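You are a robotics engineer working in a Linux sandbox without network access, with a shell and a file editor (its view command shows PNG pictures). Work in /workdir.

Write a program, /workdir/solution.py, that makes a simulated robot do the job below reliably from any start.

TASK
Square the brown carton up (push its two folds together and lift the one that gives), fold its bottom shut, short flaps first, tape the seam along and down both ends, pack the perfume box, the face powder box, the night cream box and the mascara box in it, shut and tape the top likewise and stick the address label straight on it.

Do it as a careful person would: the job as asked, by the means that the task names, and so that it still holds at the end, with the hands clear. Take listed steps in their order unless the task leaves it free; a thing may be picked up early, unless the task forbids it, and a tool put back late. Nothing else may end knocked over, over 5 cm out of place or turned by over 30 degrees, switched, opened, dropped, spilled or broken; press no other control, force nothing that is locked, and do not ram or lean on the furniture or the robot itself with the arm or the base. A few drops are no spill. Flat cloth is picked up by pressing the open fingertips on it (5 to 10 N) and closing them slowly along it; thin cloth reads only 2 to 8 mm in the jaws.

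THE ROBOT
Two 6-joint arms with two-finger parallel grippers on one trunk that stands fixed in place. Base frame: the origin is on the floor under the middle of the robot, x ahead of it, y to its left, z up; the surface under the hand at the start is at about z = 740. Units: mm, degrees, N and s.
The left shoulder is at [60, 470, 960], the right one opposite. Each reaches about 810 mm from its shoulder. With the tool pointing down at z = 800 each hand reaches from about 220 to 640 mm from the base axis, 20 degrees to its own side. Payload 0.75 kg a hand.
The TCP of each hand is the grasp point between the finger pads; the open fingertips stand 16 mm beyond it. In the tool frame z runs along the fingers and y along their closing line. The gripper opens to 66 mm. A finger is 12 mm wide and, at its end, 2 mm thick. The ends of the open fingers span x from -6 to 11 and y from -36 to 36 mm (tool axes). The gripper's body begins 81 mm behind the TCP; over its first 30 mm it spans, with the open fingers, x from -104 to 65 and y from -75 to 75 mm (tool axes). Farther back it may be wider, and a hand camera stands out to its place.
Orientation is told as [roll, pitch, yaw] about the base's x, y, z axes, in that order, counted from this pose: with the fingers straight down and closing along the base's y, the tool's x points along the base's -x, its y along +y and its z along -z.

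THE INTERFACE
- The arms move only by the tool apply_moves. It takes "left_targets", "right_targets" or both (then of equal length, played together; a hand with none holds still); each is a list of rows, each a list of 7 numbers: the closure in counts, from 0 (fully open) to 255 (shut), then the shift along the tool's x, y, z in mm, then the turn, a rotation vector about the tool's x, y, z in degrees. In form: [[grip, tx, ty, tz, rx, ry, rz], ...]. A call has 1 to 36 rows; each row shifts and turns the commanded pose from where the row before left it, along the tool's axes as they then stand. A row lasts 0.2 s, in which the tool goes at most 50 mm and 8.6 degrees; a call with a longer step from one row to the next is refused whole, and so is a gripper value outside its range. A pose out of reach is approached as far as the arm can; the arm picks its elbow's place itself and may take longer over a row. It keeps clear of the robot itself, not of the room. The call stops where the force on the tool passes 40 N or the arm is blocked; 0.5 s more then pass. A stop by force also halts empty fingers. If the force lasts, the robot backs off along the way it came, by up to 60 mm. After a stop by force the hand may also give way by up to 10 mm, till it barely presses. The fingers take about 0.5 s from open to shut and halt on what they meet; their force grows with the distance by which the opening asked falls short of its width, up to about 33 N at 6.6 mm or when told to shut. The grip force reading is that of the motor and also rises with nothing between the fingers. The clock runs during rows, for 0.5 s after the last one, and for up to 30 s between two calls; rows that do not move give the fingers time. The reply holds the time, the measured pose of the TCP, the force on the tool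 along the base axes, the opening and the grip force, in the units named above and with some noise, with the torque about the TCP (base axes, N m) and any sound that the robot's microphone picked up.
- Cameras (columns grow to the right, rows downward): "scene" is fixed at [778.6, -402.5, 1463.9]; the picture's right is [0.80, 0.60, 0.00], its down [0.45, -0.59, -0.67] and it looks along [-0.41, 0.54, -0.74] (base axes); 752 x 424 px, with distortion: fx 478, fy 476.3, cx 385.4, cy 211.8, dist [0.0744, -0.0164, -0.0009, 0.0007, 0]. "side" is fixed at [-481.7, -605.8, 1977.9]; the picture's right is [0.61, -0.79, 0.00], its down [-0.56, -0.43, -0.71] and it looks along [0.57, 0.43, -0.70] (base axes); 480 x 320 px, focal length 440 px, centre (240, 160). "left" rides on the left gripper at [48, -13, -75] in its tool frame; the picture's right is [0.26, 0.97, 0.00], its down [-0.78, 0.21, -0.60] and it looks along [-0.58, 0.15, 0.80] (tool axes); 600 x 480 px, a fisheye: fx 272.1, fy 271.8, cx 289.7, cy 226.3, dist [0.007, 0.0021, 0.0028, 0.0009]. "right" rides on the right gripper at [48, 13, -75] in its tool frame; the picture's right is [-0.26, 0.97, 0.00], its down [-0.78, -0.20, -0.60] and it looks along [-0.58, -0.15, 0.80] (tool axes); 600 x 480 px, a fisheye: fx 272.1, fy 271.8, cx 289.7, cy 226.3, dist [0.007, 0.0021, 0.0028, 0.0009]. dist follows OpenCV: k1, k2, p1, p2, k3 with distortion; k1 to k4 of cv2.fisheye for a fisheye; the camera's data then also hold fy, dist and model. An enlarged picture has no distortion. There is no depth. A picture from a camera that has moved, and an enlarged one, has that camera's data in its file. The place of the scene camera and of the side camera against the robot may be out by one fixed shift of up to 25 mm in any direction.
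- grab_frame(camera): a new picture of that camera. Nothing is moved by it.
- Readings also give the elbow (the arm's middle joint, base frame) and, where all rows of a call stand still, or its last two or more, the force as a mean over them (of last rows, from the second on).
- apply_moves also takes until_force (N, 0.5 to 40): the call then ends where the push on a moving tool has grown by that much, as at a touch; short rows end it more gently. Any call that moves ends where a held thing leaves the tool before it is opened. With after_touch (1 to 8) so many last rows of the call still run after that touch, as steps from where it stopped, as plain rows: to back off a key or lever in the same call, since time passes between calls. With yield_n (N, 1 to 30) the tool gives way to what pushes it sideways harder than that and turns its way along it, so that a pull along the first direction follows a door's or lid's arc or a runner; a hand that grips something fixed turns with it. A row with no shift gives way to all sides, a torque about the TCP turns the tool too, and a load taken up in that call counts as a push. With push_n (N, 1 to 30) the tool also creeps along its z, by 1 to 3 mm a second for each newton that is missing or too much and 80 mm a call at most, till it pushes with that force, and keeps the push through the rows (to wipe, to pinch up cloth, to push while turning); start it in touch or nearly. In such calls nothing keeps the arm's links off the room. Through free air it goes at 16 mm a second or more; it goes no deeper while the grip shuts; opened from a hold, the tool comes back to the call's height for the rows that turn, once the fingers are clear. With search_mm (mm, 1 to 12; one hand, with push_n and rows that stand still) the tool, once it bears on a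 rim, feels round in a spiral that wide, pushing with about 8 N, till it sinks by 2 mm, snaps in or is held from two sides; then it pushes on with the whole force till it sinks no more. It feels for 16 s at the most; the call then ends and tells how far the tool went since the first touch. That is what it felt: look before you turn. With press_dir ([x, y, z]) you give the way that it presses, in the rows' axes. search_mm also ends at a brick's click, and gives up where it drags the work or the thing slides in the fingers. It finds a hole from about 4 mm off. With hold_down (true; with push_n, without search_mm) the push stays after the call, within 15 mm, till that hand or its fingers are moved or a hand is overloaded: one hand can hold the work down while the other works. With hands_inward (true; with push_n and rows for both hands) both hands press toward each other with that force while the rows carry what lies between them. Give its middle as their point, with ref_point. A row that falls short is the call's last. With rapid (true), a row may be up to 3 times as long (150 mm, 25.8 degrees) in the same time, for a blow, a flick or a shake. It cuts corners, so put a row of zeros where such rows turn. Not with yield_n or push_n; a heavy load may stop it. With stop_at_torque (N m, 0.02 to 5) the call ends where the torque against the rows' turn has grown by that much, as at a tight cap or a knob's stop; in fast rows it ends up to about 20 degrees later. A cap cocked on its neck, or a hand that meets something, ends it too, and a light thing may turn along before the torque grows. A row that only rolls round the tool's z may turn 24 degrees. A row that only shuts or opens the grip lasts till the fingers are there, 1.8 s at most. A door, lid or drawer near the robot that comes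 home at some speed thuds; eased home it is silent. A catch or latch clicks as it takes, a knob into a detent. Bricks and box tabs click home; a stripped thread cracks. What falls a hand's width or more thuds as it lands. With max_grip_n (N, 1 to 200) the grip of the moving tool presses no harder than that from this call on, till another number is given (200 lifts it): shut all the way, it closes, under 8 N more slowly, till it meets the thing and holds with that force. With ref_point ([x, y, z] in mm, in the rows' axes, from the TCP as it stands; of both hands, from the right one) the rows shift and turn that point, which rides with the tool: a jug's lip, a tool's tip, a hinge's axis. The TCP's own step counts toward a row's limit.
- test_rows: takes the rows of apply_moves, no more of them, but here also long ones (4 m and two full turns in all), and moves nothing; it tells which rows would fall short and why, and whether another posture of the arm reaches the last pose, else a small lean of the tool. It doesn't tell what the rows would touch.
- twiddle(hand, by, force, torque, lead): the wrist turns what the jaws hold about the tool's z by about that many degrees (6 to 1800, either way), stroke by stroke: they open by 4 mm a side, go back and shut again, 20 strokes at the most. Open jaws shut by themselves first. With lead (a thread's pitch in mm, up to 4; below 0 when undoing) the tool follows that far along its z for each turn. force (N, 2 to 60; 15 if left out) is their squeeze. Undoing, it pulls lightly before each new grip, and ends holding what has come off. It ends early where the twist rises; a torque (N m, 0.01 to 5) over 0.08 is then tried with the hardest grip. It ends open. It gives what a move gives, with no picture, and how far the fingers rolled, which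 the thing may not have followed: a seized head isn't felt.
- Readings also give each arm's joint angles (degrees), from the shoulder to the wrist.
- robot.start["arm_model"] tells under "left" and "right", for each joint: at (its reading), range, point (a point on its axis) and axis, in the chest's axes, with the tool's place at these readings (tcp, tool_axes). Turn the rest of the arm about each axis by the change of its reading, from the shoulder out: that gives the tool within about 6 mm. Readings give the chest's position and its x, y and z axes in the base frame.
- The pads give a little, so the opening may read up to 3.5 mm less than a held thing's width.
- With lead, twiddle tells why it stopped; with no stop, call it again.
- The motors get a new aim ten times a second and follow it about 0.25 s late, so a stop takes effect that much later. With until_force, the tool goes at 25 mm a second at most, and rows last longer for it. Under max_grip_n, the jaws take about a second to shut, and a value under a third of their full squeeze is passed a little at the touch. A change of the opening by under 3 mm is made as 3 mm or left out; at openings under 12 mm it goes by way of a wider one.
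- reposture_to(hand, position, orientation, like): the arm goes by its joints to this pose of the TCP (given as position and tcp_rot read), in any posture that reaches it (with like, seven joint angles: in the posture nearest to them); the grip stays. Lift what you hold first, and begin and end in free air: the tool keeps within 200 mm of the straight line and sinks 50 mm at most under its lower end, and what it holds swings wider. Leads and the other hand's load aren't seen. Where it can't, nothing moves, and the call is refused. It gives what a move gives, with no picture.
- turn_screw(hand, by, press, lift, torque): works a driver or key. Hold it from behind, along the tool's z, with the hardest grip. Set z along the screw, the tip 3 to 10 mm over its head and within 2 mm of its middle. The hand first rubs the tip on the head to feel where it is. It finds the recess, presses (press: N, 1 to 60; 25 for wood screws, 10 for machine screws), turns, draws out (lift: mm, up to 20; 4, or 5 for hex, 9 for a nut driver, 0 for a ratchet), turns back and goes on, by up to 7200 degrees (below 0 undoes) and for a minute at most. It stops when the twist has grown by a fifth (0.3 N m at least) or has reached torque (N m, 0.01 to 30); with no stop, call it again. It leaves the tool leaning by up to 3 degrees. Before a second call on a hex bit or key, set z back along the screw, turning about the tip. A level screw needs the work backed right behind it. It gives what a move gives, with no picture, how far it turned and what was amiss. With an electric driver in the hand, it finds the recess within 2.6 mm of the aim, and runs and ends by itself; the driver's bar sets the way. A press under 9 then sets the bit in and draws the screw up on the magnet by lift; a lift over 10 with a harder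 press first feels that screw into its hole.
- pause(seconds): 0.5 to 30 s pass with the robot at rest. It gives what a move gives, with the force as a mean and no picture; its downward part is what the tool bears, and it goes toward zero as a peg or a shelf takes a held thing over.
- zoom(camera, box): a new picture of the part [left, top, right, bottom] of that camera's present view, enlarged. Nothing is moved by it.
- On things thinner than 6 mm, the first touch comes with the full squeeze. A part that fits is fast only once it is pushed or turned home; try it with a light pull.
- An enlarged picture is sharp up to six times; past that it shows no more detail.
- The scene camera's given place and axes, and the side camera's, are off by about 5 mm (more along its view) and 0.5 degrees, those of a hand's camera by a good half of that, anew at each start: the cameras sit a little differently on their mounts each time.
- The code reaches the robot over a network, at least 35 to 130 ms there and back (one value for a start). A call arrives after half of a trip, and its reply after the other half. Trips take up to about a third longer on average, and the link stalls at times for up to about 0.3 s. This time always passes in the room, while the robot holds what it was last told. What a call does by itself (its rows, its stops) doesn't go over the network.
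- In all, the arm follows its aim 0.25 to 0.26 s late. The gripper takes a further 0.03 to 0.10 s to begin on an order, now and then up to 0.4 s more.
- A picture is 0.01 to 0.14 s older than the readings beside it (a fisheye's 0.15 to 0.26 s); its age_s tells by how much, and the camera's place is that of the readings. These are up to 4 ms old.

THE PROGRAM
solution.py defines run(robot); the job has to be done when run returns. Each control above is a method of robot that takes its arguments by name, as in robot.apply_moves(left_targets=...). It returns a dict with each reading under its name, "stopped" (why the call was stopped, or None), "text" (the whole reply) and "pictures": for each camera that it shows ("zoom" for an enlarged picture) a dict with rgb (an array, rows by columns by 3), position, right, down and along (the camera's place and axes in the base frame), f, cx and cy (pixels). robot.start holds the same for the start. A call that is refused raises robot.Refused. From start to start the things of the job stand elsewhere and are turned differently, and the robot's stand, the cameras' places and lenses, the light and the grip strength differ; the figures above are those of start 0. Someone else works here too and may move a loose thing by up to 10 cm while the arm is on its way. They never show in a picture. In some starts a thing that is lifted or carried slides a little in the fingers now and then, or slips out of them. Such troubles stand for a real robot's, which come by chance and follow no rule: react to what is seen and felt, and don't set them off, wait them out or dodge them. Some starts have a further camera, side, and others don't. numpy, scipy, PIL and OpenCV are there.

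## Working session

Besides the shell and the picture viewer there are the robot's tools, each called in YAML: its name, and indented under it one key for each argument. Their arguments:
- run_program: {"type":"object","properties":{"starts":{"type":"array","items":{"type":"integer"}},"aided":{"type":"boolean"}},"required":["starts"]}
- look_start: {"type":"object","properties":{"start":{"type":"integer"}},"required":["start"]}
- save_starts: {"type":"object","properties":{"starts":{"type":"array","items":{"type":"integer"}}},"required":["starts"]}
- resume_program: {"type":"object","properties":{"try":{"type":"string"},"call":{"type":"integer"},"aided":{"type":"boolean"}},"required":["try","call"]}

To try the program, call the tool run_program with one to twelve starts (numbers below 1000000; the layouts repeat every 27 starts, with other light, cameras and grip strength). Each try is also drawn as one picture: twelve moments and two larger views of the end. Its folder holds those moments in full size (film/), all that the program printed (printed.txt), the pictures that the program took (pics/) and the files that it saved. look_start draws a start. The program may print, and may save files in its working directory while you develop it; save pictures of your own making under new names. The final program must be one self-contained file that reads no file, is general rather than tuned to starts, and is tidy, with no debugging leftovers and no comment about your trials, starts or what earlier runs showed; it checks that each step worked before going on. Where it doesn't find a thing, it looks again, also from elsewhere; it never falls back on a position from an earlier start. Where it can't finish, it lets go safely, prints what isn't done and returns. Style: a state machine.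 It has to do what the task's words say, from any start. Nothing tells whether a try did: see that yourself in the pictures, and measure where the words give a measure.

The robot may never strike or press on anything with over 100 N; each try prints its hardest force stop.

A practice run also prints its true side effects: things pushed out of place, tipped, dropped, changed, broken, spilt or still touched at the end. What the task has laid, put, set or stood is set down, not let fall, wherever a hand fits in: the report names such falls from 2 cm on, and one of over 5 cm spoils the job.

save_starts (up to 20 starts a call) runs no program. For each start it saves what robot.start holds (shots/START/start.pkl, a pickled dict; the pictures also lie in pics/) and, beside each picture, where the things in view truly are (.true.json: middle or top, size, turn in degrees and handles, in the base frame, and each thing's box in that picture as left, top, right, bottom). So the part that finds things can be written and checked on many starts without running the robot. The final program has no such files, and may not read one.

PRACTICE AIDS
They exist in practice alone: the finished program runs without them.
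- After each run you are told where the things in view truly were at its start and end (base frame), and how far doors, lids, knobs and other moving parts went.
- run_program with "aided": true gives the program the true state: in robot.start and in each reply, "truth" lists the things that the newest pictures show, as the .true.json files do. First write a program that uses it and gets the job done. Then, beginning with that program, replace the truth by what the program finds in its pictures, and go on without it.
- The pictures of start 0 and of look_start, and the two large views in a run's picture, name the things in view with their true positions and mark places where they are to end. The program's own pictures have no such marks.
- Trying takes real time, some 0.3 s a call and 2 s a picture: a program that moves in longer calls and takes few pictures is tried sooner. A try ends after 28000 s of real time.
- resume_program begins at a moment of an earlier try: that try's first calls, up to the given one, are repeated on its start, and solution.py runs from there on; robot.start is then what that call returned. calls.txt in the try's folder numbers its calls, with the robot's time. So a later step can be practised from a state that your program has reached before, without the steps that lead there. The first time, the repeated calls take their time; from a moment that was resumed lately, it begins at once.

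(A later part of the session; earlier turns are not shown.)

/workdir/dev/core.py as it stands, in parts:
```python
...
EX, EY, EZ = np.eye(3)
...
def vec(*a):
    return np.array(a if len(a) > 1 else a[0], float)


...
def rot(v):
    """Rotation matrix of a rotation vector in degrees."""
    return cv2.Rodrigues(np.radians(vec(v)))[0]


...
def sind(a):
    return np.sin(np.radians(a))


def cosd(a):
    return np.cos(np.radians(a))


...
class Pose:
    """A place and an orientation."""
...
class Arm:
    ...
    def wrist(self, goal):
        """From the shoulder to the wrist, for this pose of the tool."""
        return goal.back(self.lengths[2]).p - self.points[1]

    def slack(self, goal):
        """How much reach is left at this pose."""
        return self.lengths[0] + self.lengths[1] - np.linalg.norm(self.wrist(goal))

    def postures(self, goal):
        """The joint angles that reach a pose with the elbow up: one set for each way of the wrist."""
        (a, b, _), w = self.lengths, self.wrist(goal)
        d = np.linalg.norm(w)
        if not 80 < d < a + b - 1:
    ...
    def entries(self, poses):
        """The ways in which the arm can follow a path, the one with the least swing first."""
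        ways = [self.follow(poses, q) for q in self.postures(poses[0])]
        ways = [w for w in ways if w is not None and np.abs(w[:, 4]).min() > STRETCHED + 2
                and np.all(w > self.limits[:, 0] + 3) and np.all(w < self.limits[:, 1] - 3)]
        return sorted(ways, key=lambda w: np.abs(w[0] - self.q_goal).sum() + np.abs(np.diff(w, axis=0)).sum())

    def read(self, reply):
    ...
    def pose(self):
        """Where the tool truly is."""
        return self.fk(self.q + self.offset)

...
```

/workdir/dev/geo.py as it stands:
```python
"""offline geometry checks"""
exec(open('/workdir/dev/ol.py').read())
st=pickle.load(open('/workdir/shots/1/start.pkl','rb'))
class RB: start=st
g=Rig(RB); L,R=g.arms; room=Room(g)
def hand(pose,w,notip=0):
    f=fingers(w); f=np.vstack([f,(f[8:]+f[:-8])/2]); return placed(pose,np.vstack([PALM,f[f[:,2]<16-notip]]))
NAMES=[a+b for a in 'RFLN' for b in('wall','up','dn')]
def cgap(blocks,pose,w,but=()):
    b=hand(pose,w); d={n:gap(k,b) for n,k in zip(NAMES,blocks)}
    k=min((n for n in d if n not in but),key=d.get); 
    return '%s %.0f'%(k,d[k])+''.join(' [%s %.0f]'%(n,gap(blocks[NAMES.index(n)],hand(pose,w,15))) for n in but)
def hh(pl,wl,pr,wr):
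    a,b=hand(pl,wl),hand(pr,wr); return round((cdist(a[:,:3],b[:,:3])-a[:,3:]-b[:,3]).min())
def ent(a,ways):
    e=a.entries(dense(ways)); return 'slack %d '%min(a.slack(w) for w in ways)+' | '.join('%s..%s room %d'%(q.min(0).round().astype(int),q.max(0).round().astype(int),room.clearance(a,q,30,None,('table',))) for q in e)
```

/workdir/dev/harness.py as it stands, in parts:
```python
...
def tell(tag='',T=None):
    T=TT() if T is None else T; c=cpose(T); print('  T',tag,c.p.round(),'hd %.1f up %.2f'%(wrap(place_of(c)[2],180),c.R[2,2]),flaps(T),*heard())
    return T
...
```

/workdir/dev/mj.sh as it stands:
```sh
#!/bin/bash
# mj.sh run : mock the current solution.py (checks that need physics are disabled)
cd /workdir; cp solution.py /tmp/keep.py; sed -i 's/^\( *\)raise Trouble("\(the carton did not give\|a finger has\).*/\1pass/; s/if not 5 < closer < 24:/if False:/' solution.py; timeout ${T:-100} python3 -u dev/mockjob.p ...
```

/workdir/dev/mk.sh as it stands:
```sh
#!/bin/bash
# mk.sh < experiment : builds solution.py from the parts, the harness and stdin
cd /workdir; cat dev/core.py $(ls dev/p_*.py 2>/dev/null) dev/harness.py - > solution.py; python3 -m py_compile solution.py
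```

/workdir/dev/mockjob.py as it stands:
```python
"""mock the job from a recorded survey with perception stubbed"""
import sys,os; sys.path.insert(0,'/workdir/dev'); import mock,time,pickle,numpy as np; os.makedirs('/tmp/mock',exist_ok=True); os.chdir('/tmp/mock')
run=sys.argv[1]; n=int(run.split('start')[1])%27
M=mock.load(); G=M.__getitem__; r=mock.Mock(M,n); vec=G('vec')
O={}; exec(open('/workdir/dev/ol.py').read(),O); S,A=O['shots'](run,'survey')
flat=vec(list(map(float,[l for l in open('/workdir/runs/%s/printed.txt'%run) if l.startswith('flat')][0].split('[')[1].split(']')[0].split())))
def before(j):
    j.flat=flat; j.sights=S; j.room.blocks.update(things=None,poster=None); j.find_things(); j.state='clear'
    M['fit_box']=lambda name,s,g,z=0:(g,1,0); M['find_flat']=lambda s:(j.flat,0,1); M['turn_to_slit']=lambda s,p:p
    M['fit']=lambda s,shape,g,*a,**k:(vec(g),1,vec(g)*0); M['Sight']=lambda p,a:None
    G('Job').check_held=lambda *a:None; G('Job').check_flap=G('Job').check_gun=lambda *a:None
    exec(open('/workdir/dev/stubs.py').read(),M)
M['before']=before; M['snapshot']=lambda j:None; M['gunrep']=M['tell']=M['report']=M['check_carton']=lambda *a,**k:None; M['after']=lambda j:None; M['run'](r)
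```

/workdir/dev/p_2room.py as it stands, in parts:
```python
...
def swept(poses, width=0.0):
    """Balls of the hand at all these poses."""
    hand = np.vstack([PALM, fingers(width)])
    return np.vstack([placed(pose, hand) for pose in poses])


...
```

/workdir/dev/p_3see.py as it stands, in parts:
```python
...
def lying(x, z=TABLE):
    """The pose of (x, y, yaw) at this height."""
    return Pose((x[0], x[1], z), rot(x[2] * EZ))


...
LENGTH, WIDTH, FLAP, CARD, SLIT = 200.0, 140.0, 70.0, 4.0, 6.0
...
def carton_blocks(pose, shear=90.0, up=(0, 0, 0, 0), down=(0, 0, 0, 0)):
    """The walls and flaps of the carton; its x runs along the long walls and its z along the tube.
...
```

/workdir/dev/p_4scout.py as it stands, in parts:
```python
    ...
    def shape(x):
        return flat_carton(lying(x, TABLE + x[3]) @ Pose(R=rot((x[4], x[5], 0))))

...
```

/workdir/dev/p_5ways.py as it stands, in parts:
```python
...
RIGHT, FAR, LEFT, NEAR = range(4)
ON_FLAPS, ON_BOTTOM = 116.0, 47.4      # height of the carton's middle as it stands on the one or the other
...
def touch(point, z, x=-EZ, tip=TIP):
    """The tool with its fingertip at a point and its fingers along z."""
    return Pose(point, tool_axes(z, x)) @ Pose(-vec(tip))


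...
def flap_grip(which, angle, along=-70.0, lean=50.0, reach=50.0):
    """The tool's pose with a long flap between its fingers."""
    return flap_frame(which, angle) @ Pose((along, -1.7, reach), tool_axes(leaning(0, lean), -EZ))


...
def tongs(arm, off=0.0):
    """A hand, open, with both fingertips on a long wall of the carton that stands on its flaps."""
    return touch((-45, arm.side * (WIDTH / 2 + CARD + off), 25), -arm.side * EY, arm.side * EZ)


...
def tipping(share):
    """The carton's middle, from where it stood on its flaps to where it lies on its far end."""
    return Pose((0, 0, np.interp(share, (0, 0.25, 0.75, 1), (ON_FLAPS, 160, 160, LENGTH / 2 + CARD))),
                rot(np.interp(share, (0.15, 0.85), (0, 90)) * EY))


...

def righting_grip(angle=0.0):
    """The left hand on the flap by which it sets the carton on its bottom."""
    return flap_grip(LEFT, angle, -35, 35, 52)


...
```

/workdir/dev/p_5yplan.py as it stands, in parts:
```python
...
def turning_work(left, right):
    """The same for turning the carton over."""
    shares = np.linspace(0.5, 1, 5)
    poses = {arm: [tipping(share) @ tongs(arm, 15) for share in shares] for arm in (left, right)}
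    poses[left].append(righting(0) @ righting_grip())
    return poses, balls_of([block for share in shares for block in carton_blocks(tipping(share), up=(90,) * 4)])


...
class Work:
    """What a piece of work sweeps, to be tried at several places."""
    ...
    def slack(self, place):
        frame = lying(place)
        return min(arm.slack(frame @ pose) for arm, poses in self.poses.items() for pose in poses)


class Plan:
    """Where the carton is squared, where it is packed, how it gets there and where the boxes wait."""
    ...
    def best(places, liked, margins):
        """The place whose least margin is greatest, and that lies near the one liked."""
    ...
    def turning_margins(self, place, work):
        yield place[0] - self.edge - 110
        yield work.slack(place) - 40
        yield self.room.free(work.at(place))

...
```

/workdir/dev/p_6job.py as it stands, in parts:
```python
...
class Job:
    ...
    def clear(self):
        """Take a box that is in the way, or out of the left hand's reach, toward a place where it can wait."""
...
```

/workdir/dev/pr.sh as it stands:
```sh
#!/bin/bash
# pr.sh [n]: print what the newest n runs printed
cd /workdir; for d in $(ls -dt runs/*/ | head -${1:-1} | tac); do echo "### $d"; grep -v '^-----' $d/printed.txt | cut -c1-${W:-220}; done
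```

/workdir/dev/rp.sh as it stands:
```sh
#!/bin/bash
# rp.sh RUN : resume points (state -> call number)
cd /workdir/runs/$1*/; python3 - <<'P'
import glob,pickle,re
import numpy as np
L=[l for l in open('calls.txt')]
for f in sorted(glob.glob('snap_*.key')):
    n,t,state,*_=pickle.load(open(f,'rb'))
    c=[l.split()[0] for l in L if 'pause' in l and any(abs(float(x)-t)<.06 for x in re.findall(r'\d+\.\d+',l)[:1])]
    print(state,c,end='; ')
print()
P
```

```bash
cd /workdir; python3 - <<'E'
p='dev/p_5ways.py'; s=open(p).read()
s=s.replace('''    return touch((-45, arm.side * (WIDTH / 2 + CARD + off), 25), -arm.side * EY, arm.side * EZ)''','''    return touch((-30, arm.side * (WIDTH / 2 + CARD + off), 20), -arm.side * EY, (-0.55, 0, -1))''')
s=s.replace('''def righting_grip(angle=0.0):
    """The left hand on the flap by which it sets the carton on its bottom."""
    return flap_grip(LEFT, angle, -35, 35, 52)''','''def righting_grip(angle=0.0, lean=45.0):
    """The left hand on the flap by which it sets the carton on its bottom."""
    return flap_grip(LEFT, angle, -55, lean, 54) @ Pose(R=rot(180 * EZ))''')
open(p,'w').write(s)
p='dev/core.py'; s=open(p).read()
s=s.replace('''                and np.all(w > self.limits[:, 0] + 3) and np.all(w < self.limits[:, 1] - 3)]''','''                and np.all(np.abs(vec(w, w - self.offset) - self.limits.mean(1)) < np.ptp(self.limits, axis=1) / 2 - 3)]''')
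open(p,'w').write(s)
E
cat > /tmp/t4.py <<'E'
exec(open('/workdir/dev/geo.py').read())
for lean in (35,45):
  for a in (0,-37,-75):
    B=carton_blocks(Pose(),90,(0,0,a,0),(90,)*4); print(lean,a,cgap(B,righting_grip(a,lean),3,('Lup',)),cgap(B,righting_grip(a,lean),40,('Lup',)),(swept([righting_grip(a,lean)],26)[:,2]-swept([righting_grip(a,lean)],26)[:,3]).min()+ON_BOTTOM)
E
(echo "END='stick_label'"; cat dev/std.txt) | dev/mk.sh; python3 /tmp/t4.py
for r in 073_start6 073_start12; do  T=400 dev/mj.sh $r > /tmp/m_$r.txt; grep best /tmp/m_$r.txt | head -3;  awk '/== tip_over/{p=1} p' /tmp/m_$r.txt | grep -v '^  [TRG] ' | head -70; done
```

```text
35 0 Fup 12 [Lup -1] Fup 12 [Lup 18] 133.7199908550251
35 -37 Fup 34 [Lup -1] Fup 25 [Lup 18] 115.55066557496593
35 -75 Lwall 43 [Lup -1] Lwall 47 [Lup 18] 46.051792968014546
45 0 Fup 4 [Lup -1] Fup 4 [Lup 18] 135.3791847198287
45 -37 Fup 28 [Lup -1] Fup 19 [Lup 18] 116.8757567134507
45 -75 Lwall 43 [Lup -1] Lwall 47 [Lup 18] 42.989390759452206
   best [375. 120.  24.] [46. 44. 27. 16. 14.] deck
   best [460. 105. -10.] [101.  25.  14.  15.] feeder
   best [400. 135.   0.] [26. 86.  2.] feeder
== tip_over (call 346, 684 s)
   carton [375. 120.  24.  90.  90.  90.  90.  90.] 1 [0. 0. 0. 0. 0. 0. 0. 0.]
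   enter left 0 [  24.   34.  154.  137.   96. -157.] [  7.  41. 114.  96.  87. -37.] 20
   enter right 0 [  34.   56.   75.   97.   82. -103.] [ 41.  53.  84. 122.  63. -26.] 12
   tongs [array([-30.,  74.,  20.]), array([-30., -74.,  20.])]
   tongs [array([-30.,  74.,  20.]), array([-29.9, -74. ,  20. ])]
== set_upright (call 374, 754 s)
   carton [400. 135.   0.  90.   0.   0.   0.   0.] 1 [0. 0. 0. 0. 0. 0. 0. 0.]
   enter left 0 [ 77.  -4. 133. -57.  55. 112.] [24. 39. 76. 32. 98. 43.] 68
   enter right 0 [ 64.  34.  70. -26.  40.  39.] [ 57.  34.  90. -37.  20.  49.] 125
== pack (call 410, 839 s)
   carton [375. 120.  24.  90. -37.   0. -37.   0.] 1 [ 0.  0.  0.  0. -0.  0. -0.  0.]
   enter left 0 [-14.  15. 110.  -0.  55. -38.] [-14.  27. 113.  -0.  40. -38.] 32
   box perfume box [0. 0. 0.] 1
   enter left 0 [50. 23. 78.  0. 79. 74.] [50. 37. 91.  0. 52. 74.] 110
== pack (call 442, 898 s)
   enter left 0 [12. 32. 85.  0. 49. -0.] [12. 45. 80.  0. 41. -0.] 23
   box face powder box [0. 0. 0.] 1
   enter left 0 [ 48.  24.  78. -14.  73.  76.] [ 48.  39.  89. -18.  49.  83.] 148
== pack (call 460, 928 s)
   enter left 0 [ 36.   1. 132. -18.  49. 106.] [ 32.  16. 136. -28.  31. 114.] 29
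   box night cream box [0. 0. 0.] 1
   enter left 0 [ 48.  24.  78. -14.  74.  75.] [ 48.  36.  89. -17.  52.  82.] 153
== pack (call 478, 955 s)
   enter left 0 [ 15.  19. 106.   0.  55.  38.] [ 15.  30. 109.   0.  41.  38.] 27
   box mascara box [0. 0. 0.] 1
   enter left 0 [50. 23. 79.  0. 78. 74.] [50. 34. 90.  0. 56. 74.] 116
== pack (call 494, 979 s)
== crease_flaps (call 495, 979 s)
   carton [375. 120.  24.  90. -37.   0. -37.   0.] 1 [ 0.  0.  0.  0. -0.  0. -0.  0.]
   enter left 0 [60. 12. 98.  2. 56. -7.] [ 50.  16.  96.  19.  61. -23.] 89
   enter left 0 [ 34.  25.  79.   7.  65. -34.] [ 43.  19.  90.  -9.  53. -21.] 160
== fold_short_flaps (call 526, 1033 s)
   carton [375. 120.  24.  90. -37.  14. -37.  14.] 1 [ 0.  0.  0.  0. -0.  0. -0.  0.]
   enter left 0 [ 37.  22.  82.   4.  69. 149.] [ 44.  26.  99.   4.  48. 156.] 138
   enter right 0 [ 84.  33.  78. -55.  54.  88.] [ 78.  49.  71. -61.  45.  94.] 16
== fold_long_flaps (call 550, 1089 s)
   enter right 0 [ 69.  19. 126.  42. -37.  17.] [  83.   62.   57.   99.  -81. -130.] 16
   enter left 0 [  25.   -4.  132.   51.   47. -101.] [  36.   18.  117.   59.   36. -102.] 96
   enter right 0 [ 50.  44.  61.  34.  37. -49.] [ 54.  58.  46.  30.  36. -43.] 147
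== take_gun (call 579, 1171 s)
   carton [375. 120.  24.  90.  90.  90.  90.  90.] 1 [0. 0. 0. 0. 0. 0. 0. 0.]
   enter left 0 [  2.  18. 105.   0.  58.   8.] [-21.  17. 117.  80. 101.  85.] 48
   gun [0. 0. 0.] 1
   in hand [0. 0. 0. 0. 0. 0.] 1 [0. 0. 0. 0. 0. 0.]
== tape (call 604, 1214 s)
   enter left 0 [ 59.  -5. 136. 162.  42.  23.] [ 12.  34.  97. 115.  64.  71.] 10
   in hand [0. 0. 0. 0. 0. 0.] 1 [0. 0. 0. 0. 0. 0.]
   heard Counter()
== put_gun_back (call 644, 1283 s)
   in hand [0. 0. 0. 0. 0. 0.] 1 [0. 0. 0. 0. 0. 0.]
   enter left 0 [-21.  17. 117.  80. 101.  85.] [  2.  31. 108.   0.  41.   8.] 48
== end at stick_label (call 653, 1302 s)
--------------------------------------------------------------------------------------------------------------------------------------------------------------------------------------------------------
   best [395. 105.  28.] [110.  41.   9.   5.   7.] gun
   best [450.  30.  -5.] [135.  75.  14.  15.] feeder
   best [400.  75.  18.] [70. 32. 16.] feeder
```

```bash
cd /workdir; grep -v '^  [TRG] ' /tmp/m_073_start12.txt | tail -22
```

```text
   in hand [0. 0. 0. 0. 0. 0.] 1 [0. 0. 0. 0. 0. 0.]
tape: the right arm does not reach [465.  59. 945.]
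== tape (call 282, 542 s)
   enter left 0 [  60.   -7.  123.  -16.  -26. -156.] [  13.   27.   93.  -67.  -56. -100.] 38
   in hand [0. 0. 0. 0. 0. 0.] 1 [0. 0. 0. 0. 0. 0.]
tape: the right arm does not reach [466.  58. 945.]
== tape (call 297, 558 s)
   enter left 0 [  60.   -7.  123.  -16.  -26. -156.] [  13.   27.   93.  -67.  -56. -100.] 38
   in hand [0. 0. 0. 0. 0. 0.] 1 [0. 0. 0. 0. 0. 0.]
tape: the right arm does not reach [466.  57. 946.]
* EZ), step=15)
  File "/workdir/solution.py", line 1879, in move
    self.rig.move(arm, *[self.carton @ pose for pose in poses], **options)
  File "/workdir/solution.py", line 344, in move
    self.play({arm: sample(arm.goal, ways, step, turn)}, {arm: grip}, {arm: push}, **options)
  File "/workdir/solution.py", line 324, in play
    angles = {arm: arm.solve(padded(track)) for arm, track in tracks.items()}
  File "/workdir/solution.py", line 239, in solve
    raise Trouble("the %s arm does not reach %s" % (self.name, goal.p.round()))
sol.Trouble: the right arm does not reach [466.  57. 946.]
 call 311
--------------------------------------------------------------------------------------------------------------------------------------------------------------------------------------------------------
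```

View /workdir/v/layouts.png

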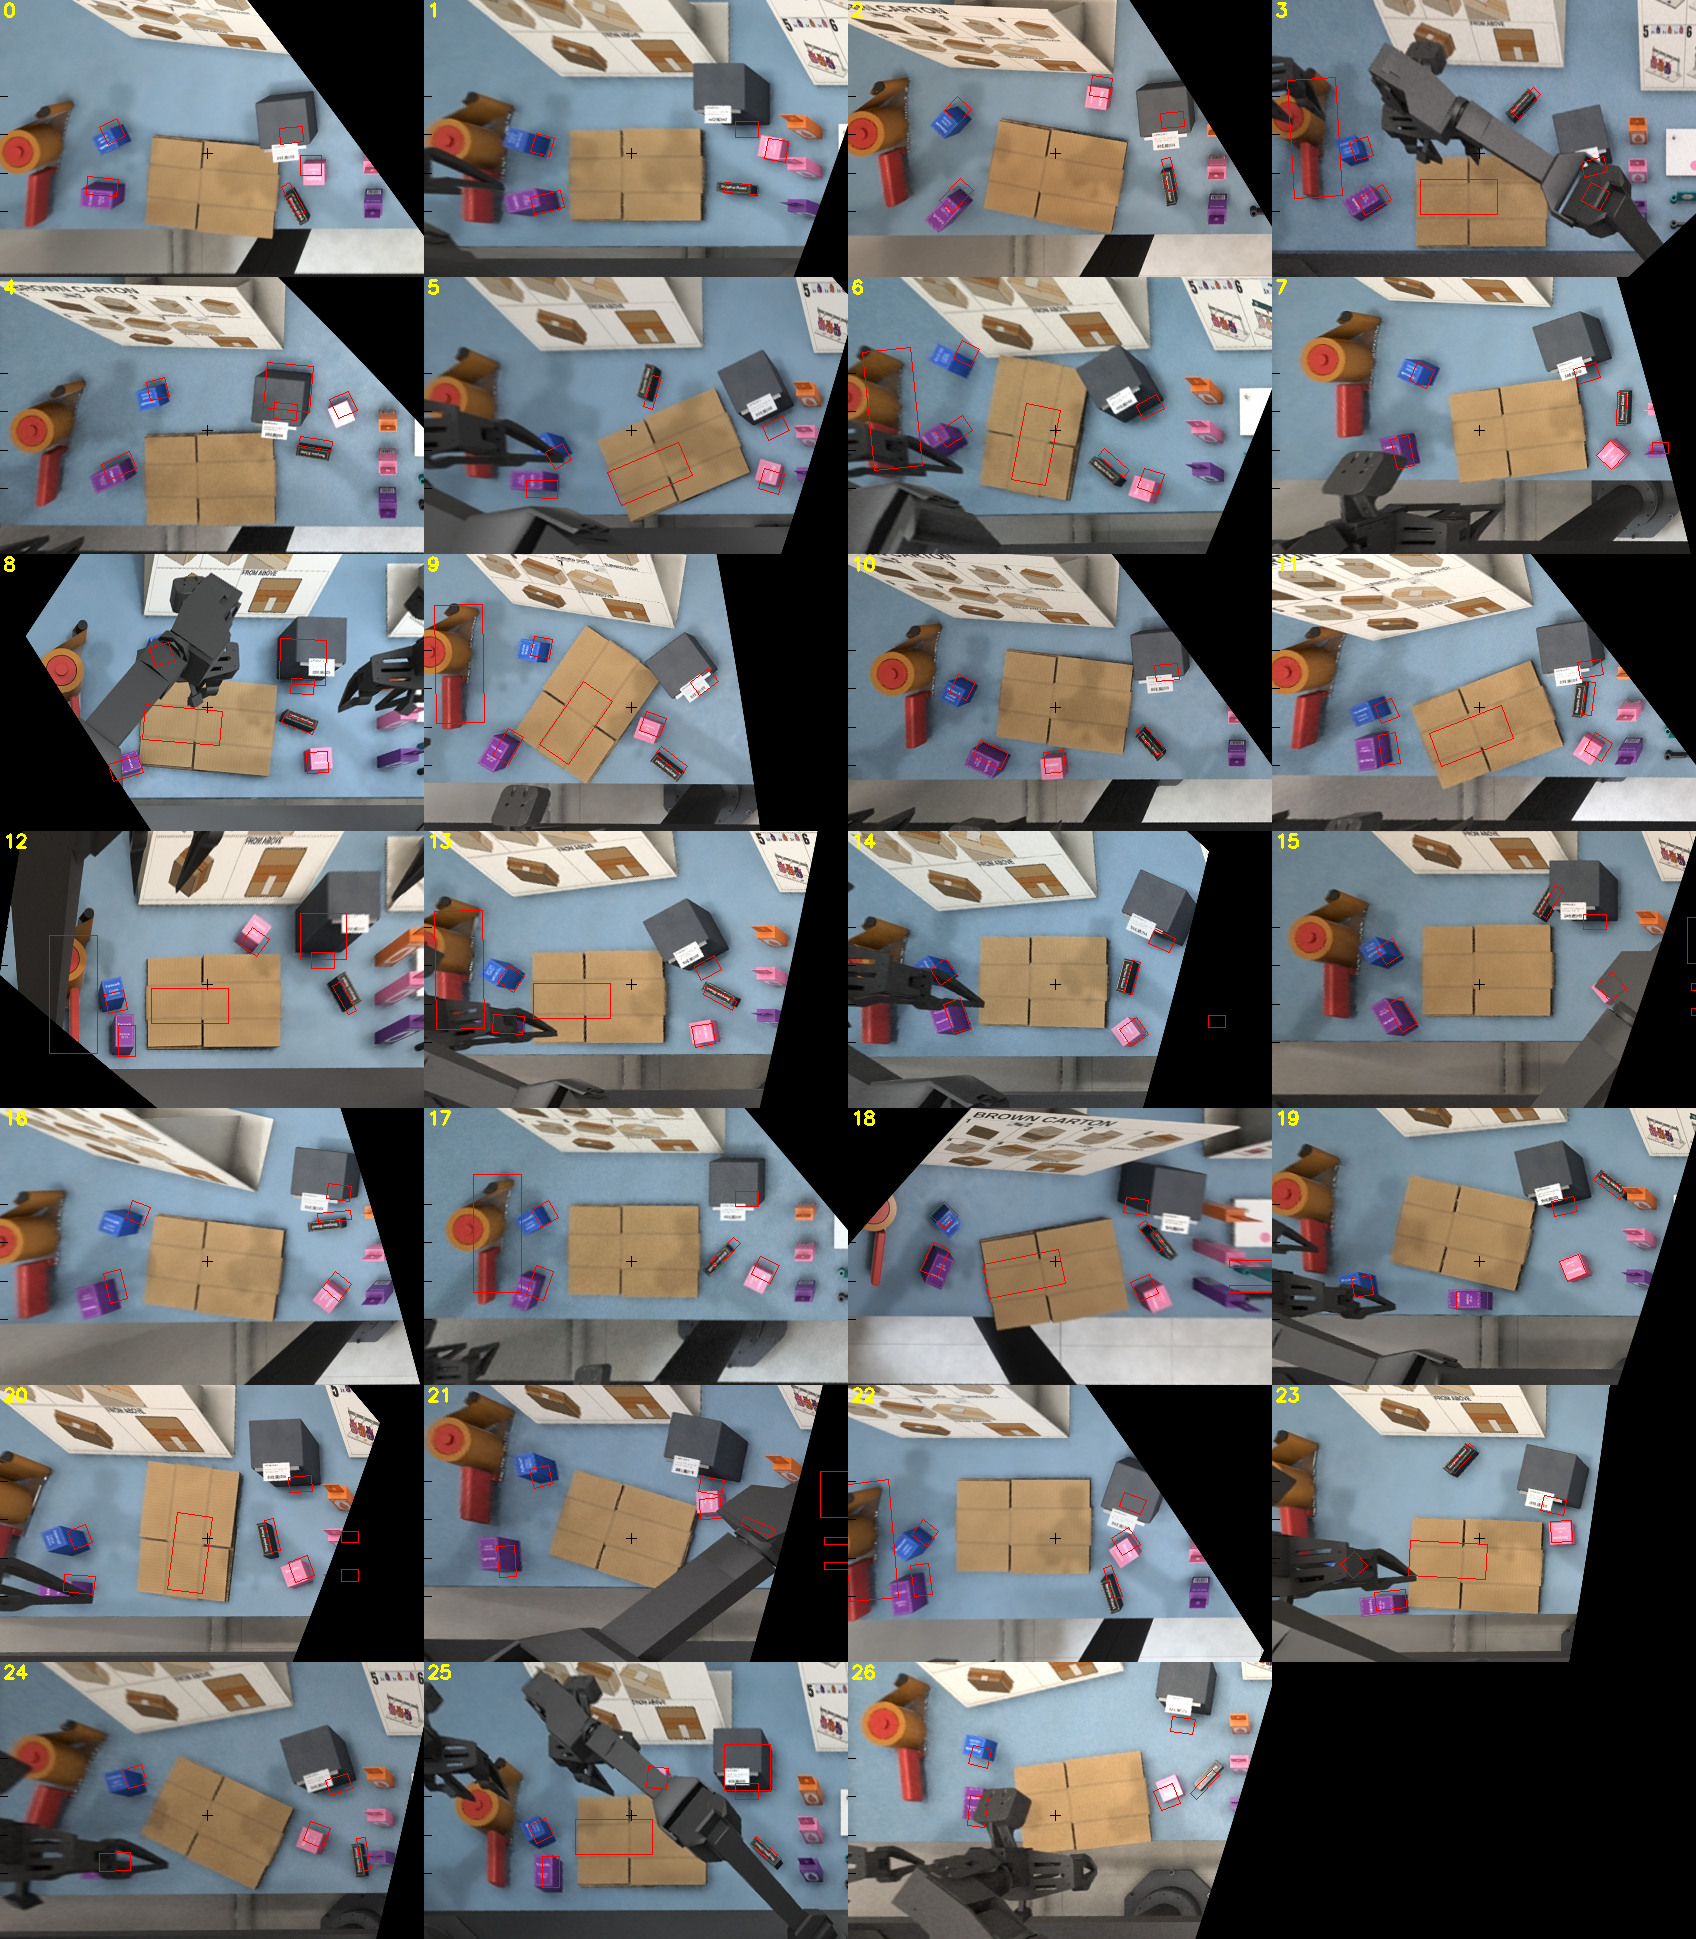

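```bash
cd /workdir
(cat <<'E'
END='pack'
def before(j):
    j.troubles.clear()
    w=Work(*turning_work(j.left,j.right)); p=j.plan
    p.turning=p.best(product(range(400, 520, 10), range(0, 150, 15), range(0, 31, 6)), p.station,lambda x: p.turning_margins(x, w))
def after(j):
    global END
    if j.troubles.total(): END=j.state
    tell()
E
) | dev/mk.sh; dev/rp.sh 098 | tail -3
```

```text
fold_long_flaps ['408']; take_gun ['437']; tape ['468']; put_gun_back ['539']; tip_over ['550']; 
```

resume_program:
  try: "098"
  call: 550
  aided: true

```text
refused: try: one of 088_start6, 089_start6, 090_start6, 091_start6, 092_start6, 093_start6, 094_start6, 095_start6, 096_start6, 097_start6, 098_start6, 099_start6
```

resume_program:
  try: "098_start6"
  call: 550
  aided: true

```text
start 6: the program ran to its end; ended at 1001 s after 25 calls; force stops 0; side effects: none; picture: runs/100_start6/film.png
truly, at the start (base frame, mm): brown carton middle [414.0, 111.0, 742.0], turned -11.0 degrees; perfume box middle [448.0, 323.0, 757.0], turned 32.0 degrees; brown carton inside top [406.0, 72.0, 813.0], turned -11.0 degrees; face powder box middle [319.0, -188.0, 752.0], turned -19.0 degrees; night cream box middle [650.0, 291.0, 758.0], turned -28.0 degrees; mascara box middle [366.0, -92.0, 751.0], turned 139.0 degrees; address label middle [512.0, -186.0, 815.0], turned -61.0 degrees; brown carton left top flap middle [400.0, 193.0, 748.0], turned to 0.0 degrees (shut 90.0, open 0.0); brown carton front top flap middle [430.0, 191.0, 742.0], turned to 0.0 degrees (shut 90.0, open 0.0); brown carton left wall middle [385.0, 117.0, 748.0], turned to 2.0 degrees (shut 90.0, open 0.0); brown carton left bottom flap middle [369.0, 41.0, 748.0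], turned to 0.0 degrees (shut 90.0, open 0.0); brown carton front bottom flap middle [398.0, 31.0, 742.0], turned to 0.0 degrees (shut 90.0, open 0.0); brown carton back top flap middle [567.0, 163.0, 751.0], turned to 0.0 degrees (shut 90.0, open 0.0); brown carton back wall middle [551.0, 83.0, 751.0], turned to 178.0 degrees (shut 90.0, open 0.0); brown carton back bottom flap middle [535.0, 4.0, 751.0], turned to 0.0 degrees (shut 90.0, open 0.0); red tape gun middle [507.0, 484.0, 769.0], turned 6.0 degrees
truly, at the end (base frame, mm): brown carton middle [360.0, 157.0, 856.0], turned -156.0 degrees; perfume box middle [415.0, 573.0, 757.0], turned 65.0 degrees; brown carton inside top [389.0, 92.0, 896.0], turned -156.0 degrees; face powder box middle [310.0, 311.0, 752.0], turned 120.0 degrees; night cream box middle [388.0, 361.0, 758.0], turned 21.0 degrees; mascara box middle [312.0, 513.0, 751.0], turned -161.0 degrees; address label middle [512.0, -187.0, 815.0], turned -61.0 degrees; brown carton front bottom flap middle [374.0, 125.0, 902.0], turned to 90.3 degrees (shut 90.0, open 0.0); brown carton right bottom flap middle [329.0, 65.0, 898.0], turned to 89.9 degrees (shut 90.0, open 0.0); brown carton front top flap middle [360.0, 157.0, 775.0], turned to 0.2 degrees (shut 90.0, open 0.0); brown carton left bottom flap middle [450.0, 119.0, 898.0], turned to 89.9 degrees (shut 90.0, open 0.0); brown carton right wall middle [297.0, 50.0, 856.0], turned to 90.4 degrees (shut 90.0, open 0.0); brown carton back bottom flap middle [405.0, 59.0, 902.0], turned to 90.3 degrees (shut 90.0, open 0.0); brown carton left wall middle [483.0, 134.0, 856.0], turned to 90.4 degrees (shut 90.0, open 0.0); brown carton right top flap middle [297.0, 50.0, 779.0],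 turned to 0.2 degrees (shut 90.0, open 0.0); brown carton back wall middle [420.0, 27.0, 856.0], turned to 89.6 degrees (shut 90.0, open 0.0)
truly, parts that move: brown carton left top flap turns from 90 (shut) to 0 (open) degrees: 0 at the start, 0 to 0.2 on the way, 0.2 at the end; brown carton front top flap turns from 90 (shut) to 0 (open) degrees: 0 at the start, 0 to 0.2 on the way, 0.2 at the end; brown carton left wall turns from 90 (shut) to 0 (open) degrees: 2 at the start, 2 to 90.4 on the way, 90.4 at the end; brown carton left bottom flap turns from 90 (shut) to 0 (open) degrees: 0 at the start, 0 to 89.9 on the way, 89.9 at the end; brown carton front bottom flap turns from 90 (shut) to 0 (open) degrees: 0 at the start, 0 to 90.3 on the way, 90.3 at the end; brown carton back top flap turns from 90 (shut) to 0 (open) degrees: 0 at the start, 0 to 0 on the way, -0 at the end; brown carton back wall turns from 90 (shut) to 0 (open) degrees: 178 at the start, 89.6 to 178 on the way, 89.6 at the end; brown carton back bottom flap turns from 90 (shut) to 0 (open) degrees: 0 at the start, 0 to 90.3 on the way, 90.3 at the end
 90.8  89.9  90.   90.4  90. ] 0.93 [0.3 0.2 0.2 0.3 2.6 3.  1.6 3. ]
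  true-seen [2.9 2.2 1.8] [-1.4  1.  -0. ] fb=90 lb=90
   enter left 0 [  31.   33.  150.  145.   92. -153.] [ 11.  36. 134. 118.  85. -52.] 29
tip_over: the right arm does not reach [450.  57. 872.]
  T  [390.  92. 856.] hd 24.5 up -1.00 bb=90 bw=90 fb=90 ft=0 lb=90 lw=90 rb=90 rt=0 rw=90
== end at tip_over (call 573, 1001 s)
-------------------------------------------------------------------------------------------------------------------------------------------------------------------------------------------------------------------------------------------------------------------------------------------------------------------------------------------------------------------------------------------------------------------------------------------------------------------------------------------------------------------------------------------------------------------------------------------------------------------------------------------------------------------------------------------------------------------------------------------------------------------------------------------------------------------------------------------------------------------------------------------------------------------------------------------------------------------------------------------------------------------------------------------------------------------------------------------------------------------------------------------------------------------------------------------------------------------------------------------------------------------------------------------------------------------------------------------------------------------------------------------------------------------------------------------------------------------------------------------------------------------------------------------------------------------------------------------------------------------------------------------------------------------------------------------------------------------------------------------------------------------------------------------------------------------------------------------------------------------------------------------------------------------------------------------------------------------------------------------------------------------------------------------------------------------------------------------------------------------------------------------------------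-----------------------------
```

```bash
cd /workdir; W=190 dev/pr.sh
```

```text
### runs/100_start6/
restored (np.float64(0.5999337916984251), '/workdir/runs/098_start6/snap_548.key', 548, 949.3)
   best [400. 135.  18.] [26.  0. -2.] carton
== tip_over (call 548, 949 s)
   carton [388.3  88.4  24.5  90.8  89.9  90.   90.4  90. ] 0.93 [0.3 0.2 0.2 0.3 2.6 3.  1.6 3. ]
  true-seen [2.9 2.2 1.8] [-1.4  1.  -0. ] fb=90 lb=90
   enter left 0 [  31.   33.  150.  145.   92. -153.] [ 11.  36. 134. 118.  85. -52.] 29
tip_over: the right arm does not reach [450.  57. 872.]
  T  [390.  92. 856.] hd 24.5 up -1.00 bb=90 bw=90 fb=90 ft=0 lb=90 lw=90 rb=90 rt=0 rw=90
== end at tip_over (call 573, 1001 s)
```

```bash
cd /workdir; python3 - <<'E'
p='dev/core.py'; s=open(p).read()
s=s.replace('''    def slack(self, goal):
        """How much reach is left at this pose."""
        return self.lengths[0] + self.lengths[1] - np.linalg.norm(self.wrist(goal))
''','''    def slack(self, goal):
        """How much reach is left at this pose, before the elbow is straight or the shoulder on its stop."""
        (a, b, _), w = self.lengths, self.wrist(goal)
        lowest = 78.7 - (self.limits[1, 1] - 3)
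        elbow = a * vec(cosd(lowest), sind(lowest))
        far = b - np.linalg.norm((np.hypot(*w[:2]), w[2]) - elbow) if w[2] < elbow[1] else np.inf
        return min(a + b - np.linalg.norm(w), far)
''')
open(p,'w').write(s)
p='dev/p_5yplan.py'; s=open(p).read()
s=s.replace("        yield work.slack(place) - 40\n","        yield work.slack(place) - 10\n")
open(p,'w').write(s)
E
echo "END='x'" | dev/mk.sh; cat > /tmp/t5.py <<'E'
exec(open('/workdir/dev/geo.py').read())
for tn in ((400,135,18),(400,90,18),(400,135,0),(430,100,6)):
    ps=[lying(tn)@tipping(s)@tongs(R,0) for s in (0.5,1)]
    print(tn,[(round(R.slack(p)),[q[1].round() for q in R.postures(p)][:1]) for p in ps])
E
python3 /tmp/t5.py
```

```text
(400, 135, 18) [(46, [np.float64(54.0)]), (-4, [np.float64(68.0)])]
(400, 90, 18) [(71, [np.float64(49.0)]), (18, [np.float64(62.0)])]
(400, 135, 0) [(117, [np.float64(42.0)]), (64, [np.float64(53.0)])]
(430, 100, 6) [(94, [np.float64(45.0)]), (41, [np.float64(58.0)])]
```

```bash
cd /workdir; (cat <<'E'
END='pack'
def before(j):
    j.troubles.clear()
    w=Work(*turning_work(j.left,j.right)); p=j.plan; c=j.room.blocks.pop('carton')
    p.turning=p.best(product(range(400, 520, 10), range(0, 150, 15), range(0, 31, 6)), p.station,lambda x: p.turning_margins(x, w))
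    j.room.blocks['carton']=c
def after(j):
    global END
    if j.troubles.total(): END=j.state
    tell()
E
) | dev/mk.sh
```

```text
(no output)
```

resume_program:
  try: "098_start6"
  call: 550
  aided: true

```text
start 6: the program ran to its end; ended at 1097 s after 70 calls; force stops 0; side effects: pc carton front top is still touched; picture: runs/101_start6/film.png
truly, at the start (base frame, mm): brown carton middle [414.0, 111.0, 742.0], turned -11.0 degrees; perfume box middle [448.0, 323.0, 757.0], turned 32.0 degrees; brown carton inside top [406.0, 72.0, 813.0], turned -11.0 degrees; face powder box middle [319.0, -188.0, 752.0], turned -19.0 degrees; night cream box middle [650.0, 291.0, 758.0], turned -28.0 degrees; mascara box middle [366.0, -92.0, 751.0], turned 139.0 degrees; address label middle [512.0, -186.0, 815.0], turned -61.0 degrees; brown carton left top flap middle [400.0, 193.0, 748.0], turned to 0.0 degrees (shut 90.0, open 0.0); brown carton front top flap middle [430.0, 191.0, 742.0], turned to 0.0 degrees (shut 90.0, open 0.0); brown carton left wall middle [385.0, 117.0, 748.0], turned to 2.0 degrees (shut 90.0, open 0.0); brown carton left bottom flap middle [369.0, 41.0, 748.0], turned to 0.0 degrees (shut 90.0, open 0.0); brown carton front bottom flap middle [398.0, 31.0, 742.0], turned to 0.0 degrees (shut 90.0, open 0.0); brown carton back top flap middle [567.0, 163.0, 751.0], turned to 0.0 degrees (shut 90.0, open 0.0); brown carton back wall middle [551.0, 83.0, 751.0], turned to 178.0 degrees (shut 90.0, open 0.0); brown carton back bottom flap middle [535.0, 4.0, 751.0], turned to 0.0 degrees (shut 90.0, open 0.0); red tape gun middle [507.0, 484.0, 769.0], turned 6.0 degrees
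truly, at the end (base frame, mm): brown carton middle [344.0, 166.0, 801.0], turned 27.0 degrees; perfume box middle [415.0, 573.0, 757.0], turned 65.0 degrees; brown carton inside top [374.0, 106.0, 755.0], turned 27.0 degrees; face powder box middle [310.0, 311.0, 752.0], turned 120.0 degrees; night cream box middle [388.0, 361.0, 758.0], turned 21.0 degrees; mascara box middle [312.0, 513.0, 751.0], turned -161.0 degrees; address label middle [512.0, -187.0, 815.0], turned -61.0 degrees; brown carton back top flap middle [422.0, 8.0, 853.0], turned to -48.1 degrees (shut 90.0, open 0.0); brown carton front top flap middle [339.0, 176.0, 879.0], turned to -31.5 degrees (shut 90.0, open 0.0); brown carton right top flap middle [470.0, 141.0, 871.0], turned to 0.2 degrees (shut 90.0, open 0.0); brown carton left top flap middle [289.0, 50.0, 871.0], turned to 0.9 degrees (shut 90.0, open 0.0); brown carton back wall middle [407.0, 38.0, 787.0], turned to 89.6 degrees (shut 90.0, open 0.0); brown carton right wall middle [467.0, 148.0, 794.0], turned to 90.4 degrees (shut 90.0, open 0.0); brown carton right bottom flap middle [433.0, 136.0, 753.0], turned to 89.8 degrees (shut 90.0, open 0.0); brown carton front bottom flap middle [358.0, 139.0, 752.0], turned to 90.1 degrees (shut 90.0, open 0.0); brown carton left wall middle [285.0, 56.0, 794.0], turned to 90.4 degrees (shut 90.0, open 0.0)
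truly, parts that move: brown carton left top flap turns from 90 (shut) to 0 (open) degrees: 0 at the start, 0 to 0.9 on the way, 0.9 at the end; brown carton front top flap turns from 90 (shut) to 0 (open) degrees: 0 at the start, -38.6 to 0.3 on the way, -31.5 at the end; brown carton left wall turns from 90 (shut) to 0 (open) degrees: 2 at the start, 2 to 90.4 on the way, 90.4 at the end; brown carton left bottom flap turns from 90 (shut) to 0 (open) degrees: 0 at the start, 0 to 89.9 on the way, 89.8 at the end; brown carton front bottom flap turns from 90 (shut) to 0 (open) degrees: 0 at the start, 0 to 90.3 on the way, 90.1 at the end; brown carton back top flap turns from 90 (shut) to 0 (open) degrees: 0 at the start, -84.3 to 0.1 on the way, -48.1 at the end; brown carton back wall turns from 90 (shut) to 0 (open) degrees: 178 at the start, 89.6 to 178 on the way, 89.6 at the end; brown carton back bottom flap turns from 90 (shut) to 0 (open) degrees: 0 at the start, 0 to 90.3 on the way, 90.1 at the end
2. -3. -0.] [-0.  0. -0.] bt=-82 ft=-3 lt=1 lw=90 rt=0 l [-1. -1.  2.] F[-1. -2.  3.] w2.5 r [-2. -0. -6.] F[1. 3. 5.] w0.0
  R left out moved [-1. -4. -0.] [-0.  0. -1.] bt=-84 ft=-39 lt=1 lw=90 rt=0 l [ 0. -2.  2.] F[-1.  1.  2.] w2.3 r [-3. -1. -7.] F[-0.  2.  6.] w0.0
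  T  [376. 103. 794.] hd 26.6 up 0.99 bt=-48 bw=90 fb=90 ft=-32 lt=1 lw=90 rb=90 rt=0 rw=90
== end at pack (call 618, 1096 s)
------------------------------------------------------------------------------------------------------------------------------------------------------------------------------------------------------------------------------------------------------------------------------------------------------------------------------------------------------------------------------------------------------------------------------------------------------------------------------------------------------------------------------------------------------------------------------------------------------------------------------------------------------------------------------------------------------------------------------------------------------------------------------------------------------------------------------------------------------------------------------------------------------------------------------------------------------------------------------------------------------------------------------------------------------------------------------------------------------------------------------------------------------------------------------------------------------------------------------------------------------------------------------------------------------------------------------------------------------------------------------------------------------------------------------------------------------------------------------------------------------------------------------------------------------------------------------------------------------------------------------------------------------------------------------------------------------------------------------------------------------------------------------------------------------------------------------------------------------------------------------------------------------------------------------------------------------------------------------------------------------------------------------------------------------------------------------------------------------------------------------------------------------------------------------------
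```

```bash
cd /workdir; W=190 dev/pr.sh
```

```text
### runs/101_start6/
restored (np.float64(0.5999337916984251), '/workdir/runs/098_start6/snap_548.key', 548, 949.3)
   best [400.   0.   0.] [ 26. 110.   4.] feeder
== tip_over (call 548, 949 s)
   carton [388.2  88.3  24.5  91.   90.6  90.   89.6  90. ] 0.93 [0.3 0.2 0.2 0.3 2.3 3.  1.8 3. ]
  true-seen [3.  2.3 1.8] [-1.4  1.  -0.1] fb=90 lb=90
   enter left 0 [  31.   33.  150.  146.   92. -153.] [ 26.  45. 105. 113.  77. -34.] 28
   enter right 0 [  30.   56.   76.   94.   86. -103.] [ 26.  45. 105. 113.  77. -33.] -1
   tongs [array([-30.1,  73.3,  18.7]), array([-27.4, -74.4,  22.3])]
   tongs [array([-33.1,  77.5,  25. ]), array([-37.7, -71. ,  15. ])]
  T  [405.   6. 844.] hd 65.4 up 0.00 bb=90 bt=0 bw=90 fb=90 ft=0 lb=90 rb=90 rt=0 rw=90
== set_upright (call 579, 1017 s)
   carton [402.4   3.3  -2.8  89.3   1.2   2.1   0.1  -0.3] 0.9 [0.4 0.3 0.3 0.5 0.6 6.  0.7 1.4]
  true-seen [-844.   -23.2  401.7] [ 2.2 90.   2.2] 
   enter left 0 [ 80.  15. 107. -53.  59. 106.] [26. 41. 73. 35. 96. 48.] 70
   flap 2.3
   flap 2.3
  R upright moved [-3. -1.  2.] [-1.  0. -1.] bt=0 ft=0 lt=1 lw=90 rt=0 l [-1. -1.  2.] F[ 2. -3.  7.] w2.3
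   enter right 0 [ 60.  30.  77. -20.  34.  30.] [ 52.  31.  94. -25.  15.  31.] 105
  R right out moved [-2. -3. -0.] [-0.  0. -0.] bt=-82 ft=-3 lt=1 lw=90 rt=0 l [-1. -1.  2.] F[-1. -2.  3.] w2.5 r [-2. -0. -6.] F[1. 3. 5.] w0.0
  R left out moved [-1. -4. -0.] [-0.  0. -1.] bt=-84 ft=-39 lt=1 lw=90 rt=0 l [ 0. -2.  2.] F[-1.  1.  2.] w2.3 r [-3. -1. -7.] F[-0.  2.  6.] w0.0
  T  [376. 103. 794.] hd 26.6 up 0.99 bt=-48 bw=90 fb=90 ft=-32 lt=1 lw=90 rb=90 rt=0 rw=90
== end at pack (call 618, 1096 s)
```

View /workdir/runs/101_start6/film.png

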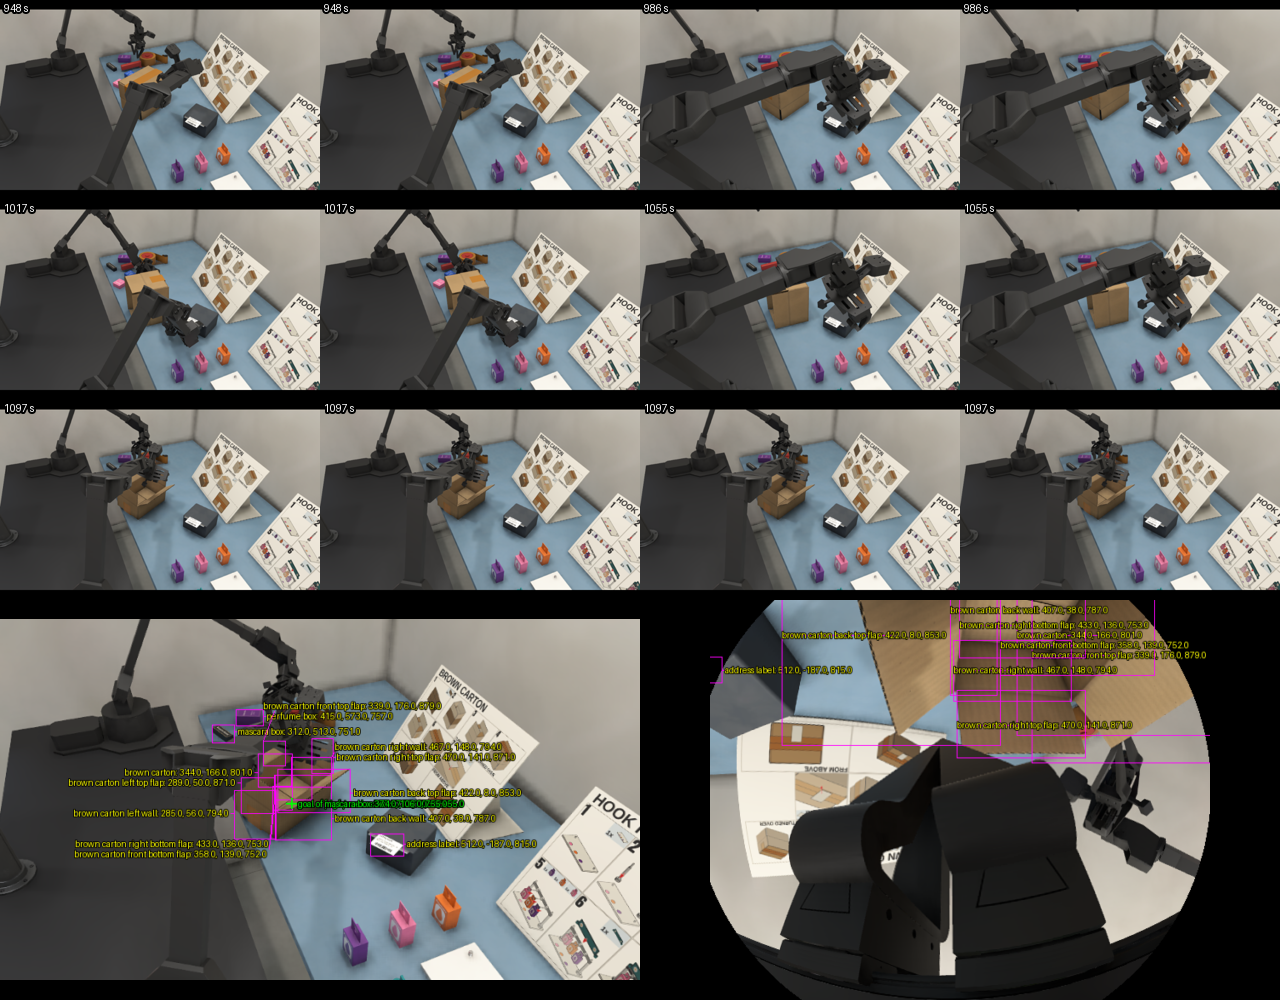

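```bash
cd /workdir; ls runs/101_start6/film runs/101_start6/pics | tail -30; cat dev/zs.sh; cat dev/m.py
```

```text
631_scene.json
631_scene.png
632_side.json
632_side.png
644_scene.json
644_scene.png
645_side.json
645_side.png
651_left.json
651_left.png
654_left.json
654_left.png
658_right.json
658_right.png
661_right.json
661_right.png
663_scene.json
663_scene.png
664_side.json
664_side.png
672_side.json
672_side.png
676_side.json
676_side.png
678_side.json
678_side.png
683_scene.json
683_scene.png
684_side.json
684_side.png
#!/bin/bash
# zs.sh [cols width]: print the newest run and make a montage of its close zooms and hand pictures
cd /workdir; d=$(ls -dt runs/*/ | head -1); echo $d; grep -v '^-----' $d/printed.txt | cut -c1-${W:-200}
python3 - <<P
import json,glob,os
fs=[f[:-4]+'png' for f in sorted(glob.glob('$d/pics/*.json')) if 'true' not in f and '/000_' not in f and (json.load(open(f))['f']>900 or 'zoom' not in f)]
if fs: os.system('dev/m.py v/a.png ${1:-3} ${2:-520} '+' '.join(fs[-12:]))
P
tail -1 $d/calls.txt
#!/usr/bin/env python3
"""montage: m.py out cols width files..."""
import sys,cv2,numpy as np,os
out,cols,w=sys.argv[1],int(sys.argv[2]),int(sys.argv[3]); ims=[]
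for f in sys.argv[4:]:
    im=cv2.imread(f); im=cv2.resize(im,(w,int(im.shape[0]*w/im.shape[1])),interpolation=cv2.INTER_AREA)
    cv2.putText(im,os.path.basename(f)[:-4],(3,14),0,.5,(0,255,255),1); ims.append(im)
rows=[]
for i in range(0,len(ims),cols):
    r=ims[i:i+cols]; h=max(x.shape[0] for x in r)
    r=[np.pad(x,((0,h-x.shape[0]),(0,0),(0,0))) for x in r]+[np.zeros((h,w,3),np.uint8)]*(cols-len(r)); rows.append(np.hstack(r))
cv2.imwrite(out,np.vstack(rows))
```

```bash
cd /workdir; d=runs/101_start6; python3 - <<'E'
import cv2,numpy as np
d='runs/101_start6/pics/'
a=cv2.imread(d+'683_scene.png')[40:260,180:480]; b=cv2.imread(d+'684_side.png')[40:200,150:370]
a=cv2.resize(a,None,fx=2.6,fy=2.6,interpolation=cv2.INTER_CUBIC); b=cv2.resize(b,(int(220*a.shape[0]/160),a.shape[0]),interpolation=cv2.INTER_CUBIC)
cv2.imwrite('v/a.png',np.hstack([a,b]))
E
tail -12 $d/calls.txt | cut -c1-150
```

```text
609 1077.2 s apply_moves
610 1078.7 s apply_moves
611 1085.3 s apply_moves
612 1085.3 s grab_frame
613 1090.8 s apply_moves
614 1090.9 s grab_frame
615 1091.8 s apply_moves
616 1093.2 s apply_moves
617 1095.5 s apply_moves
618 1096.5 s pause
619 1096.8 s grab_frame
620 1096.8 s grab_frame
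```

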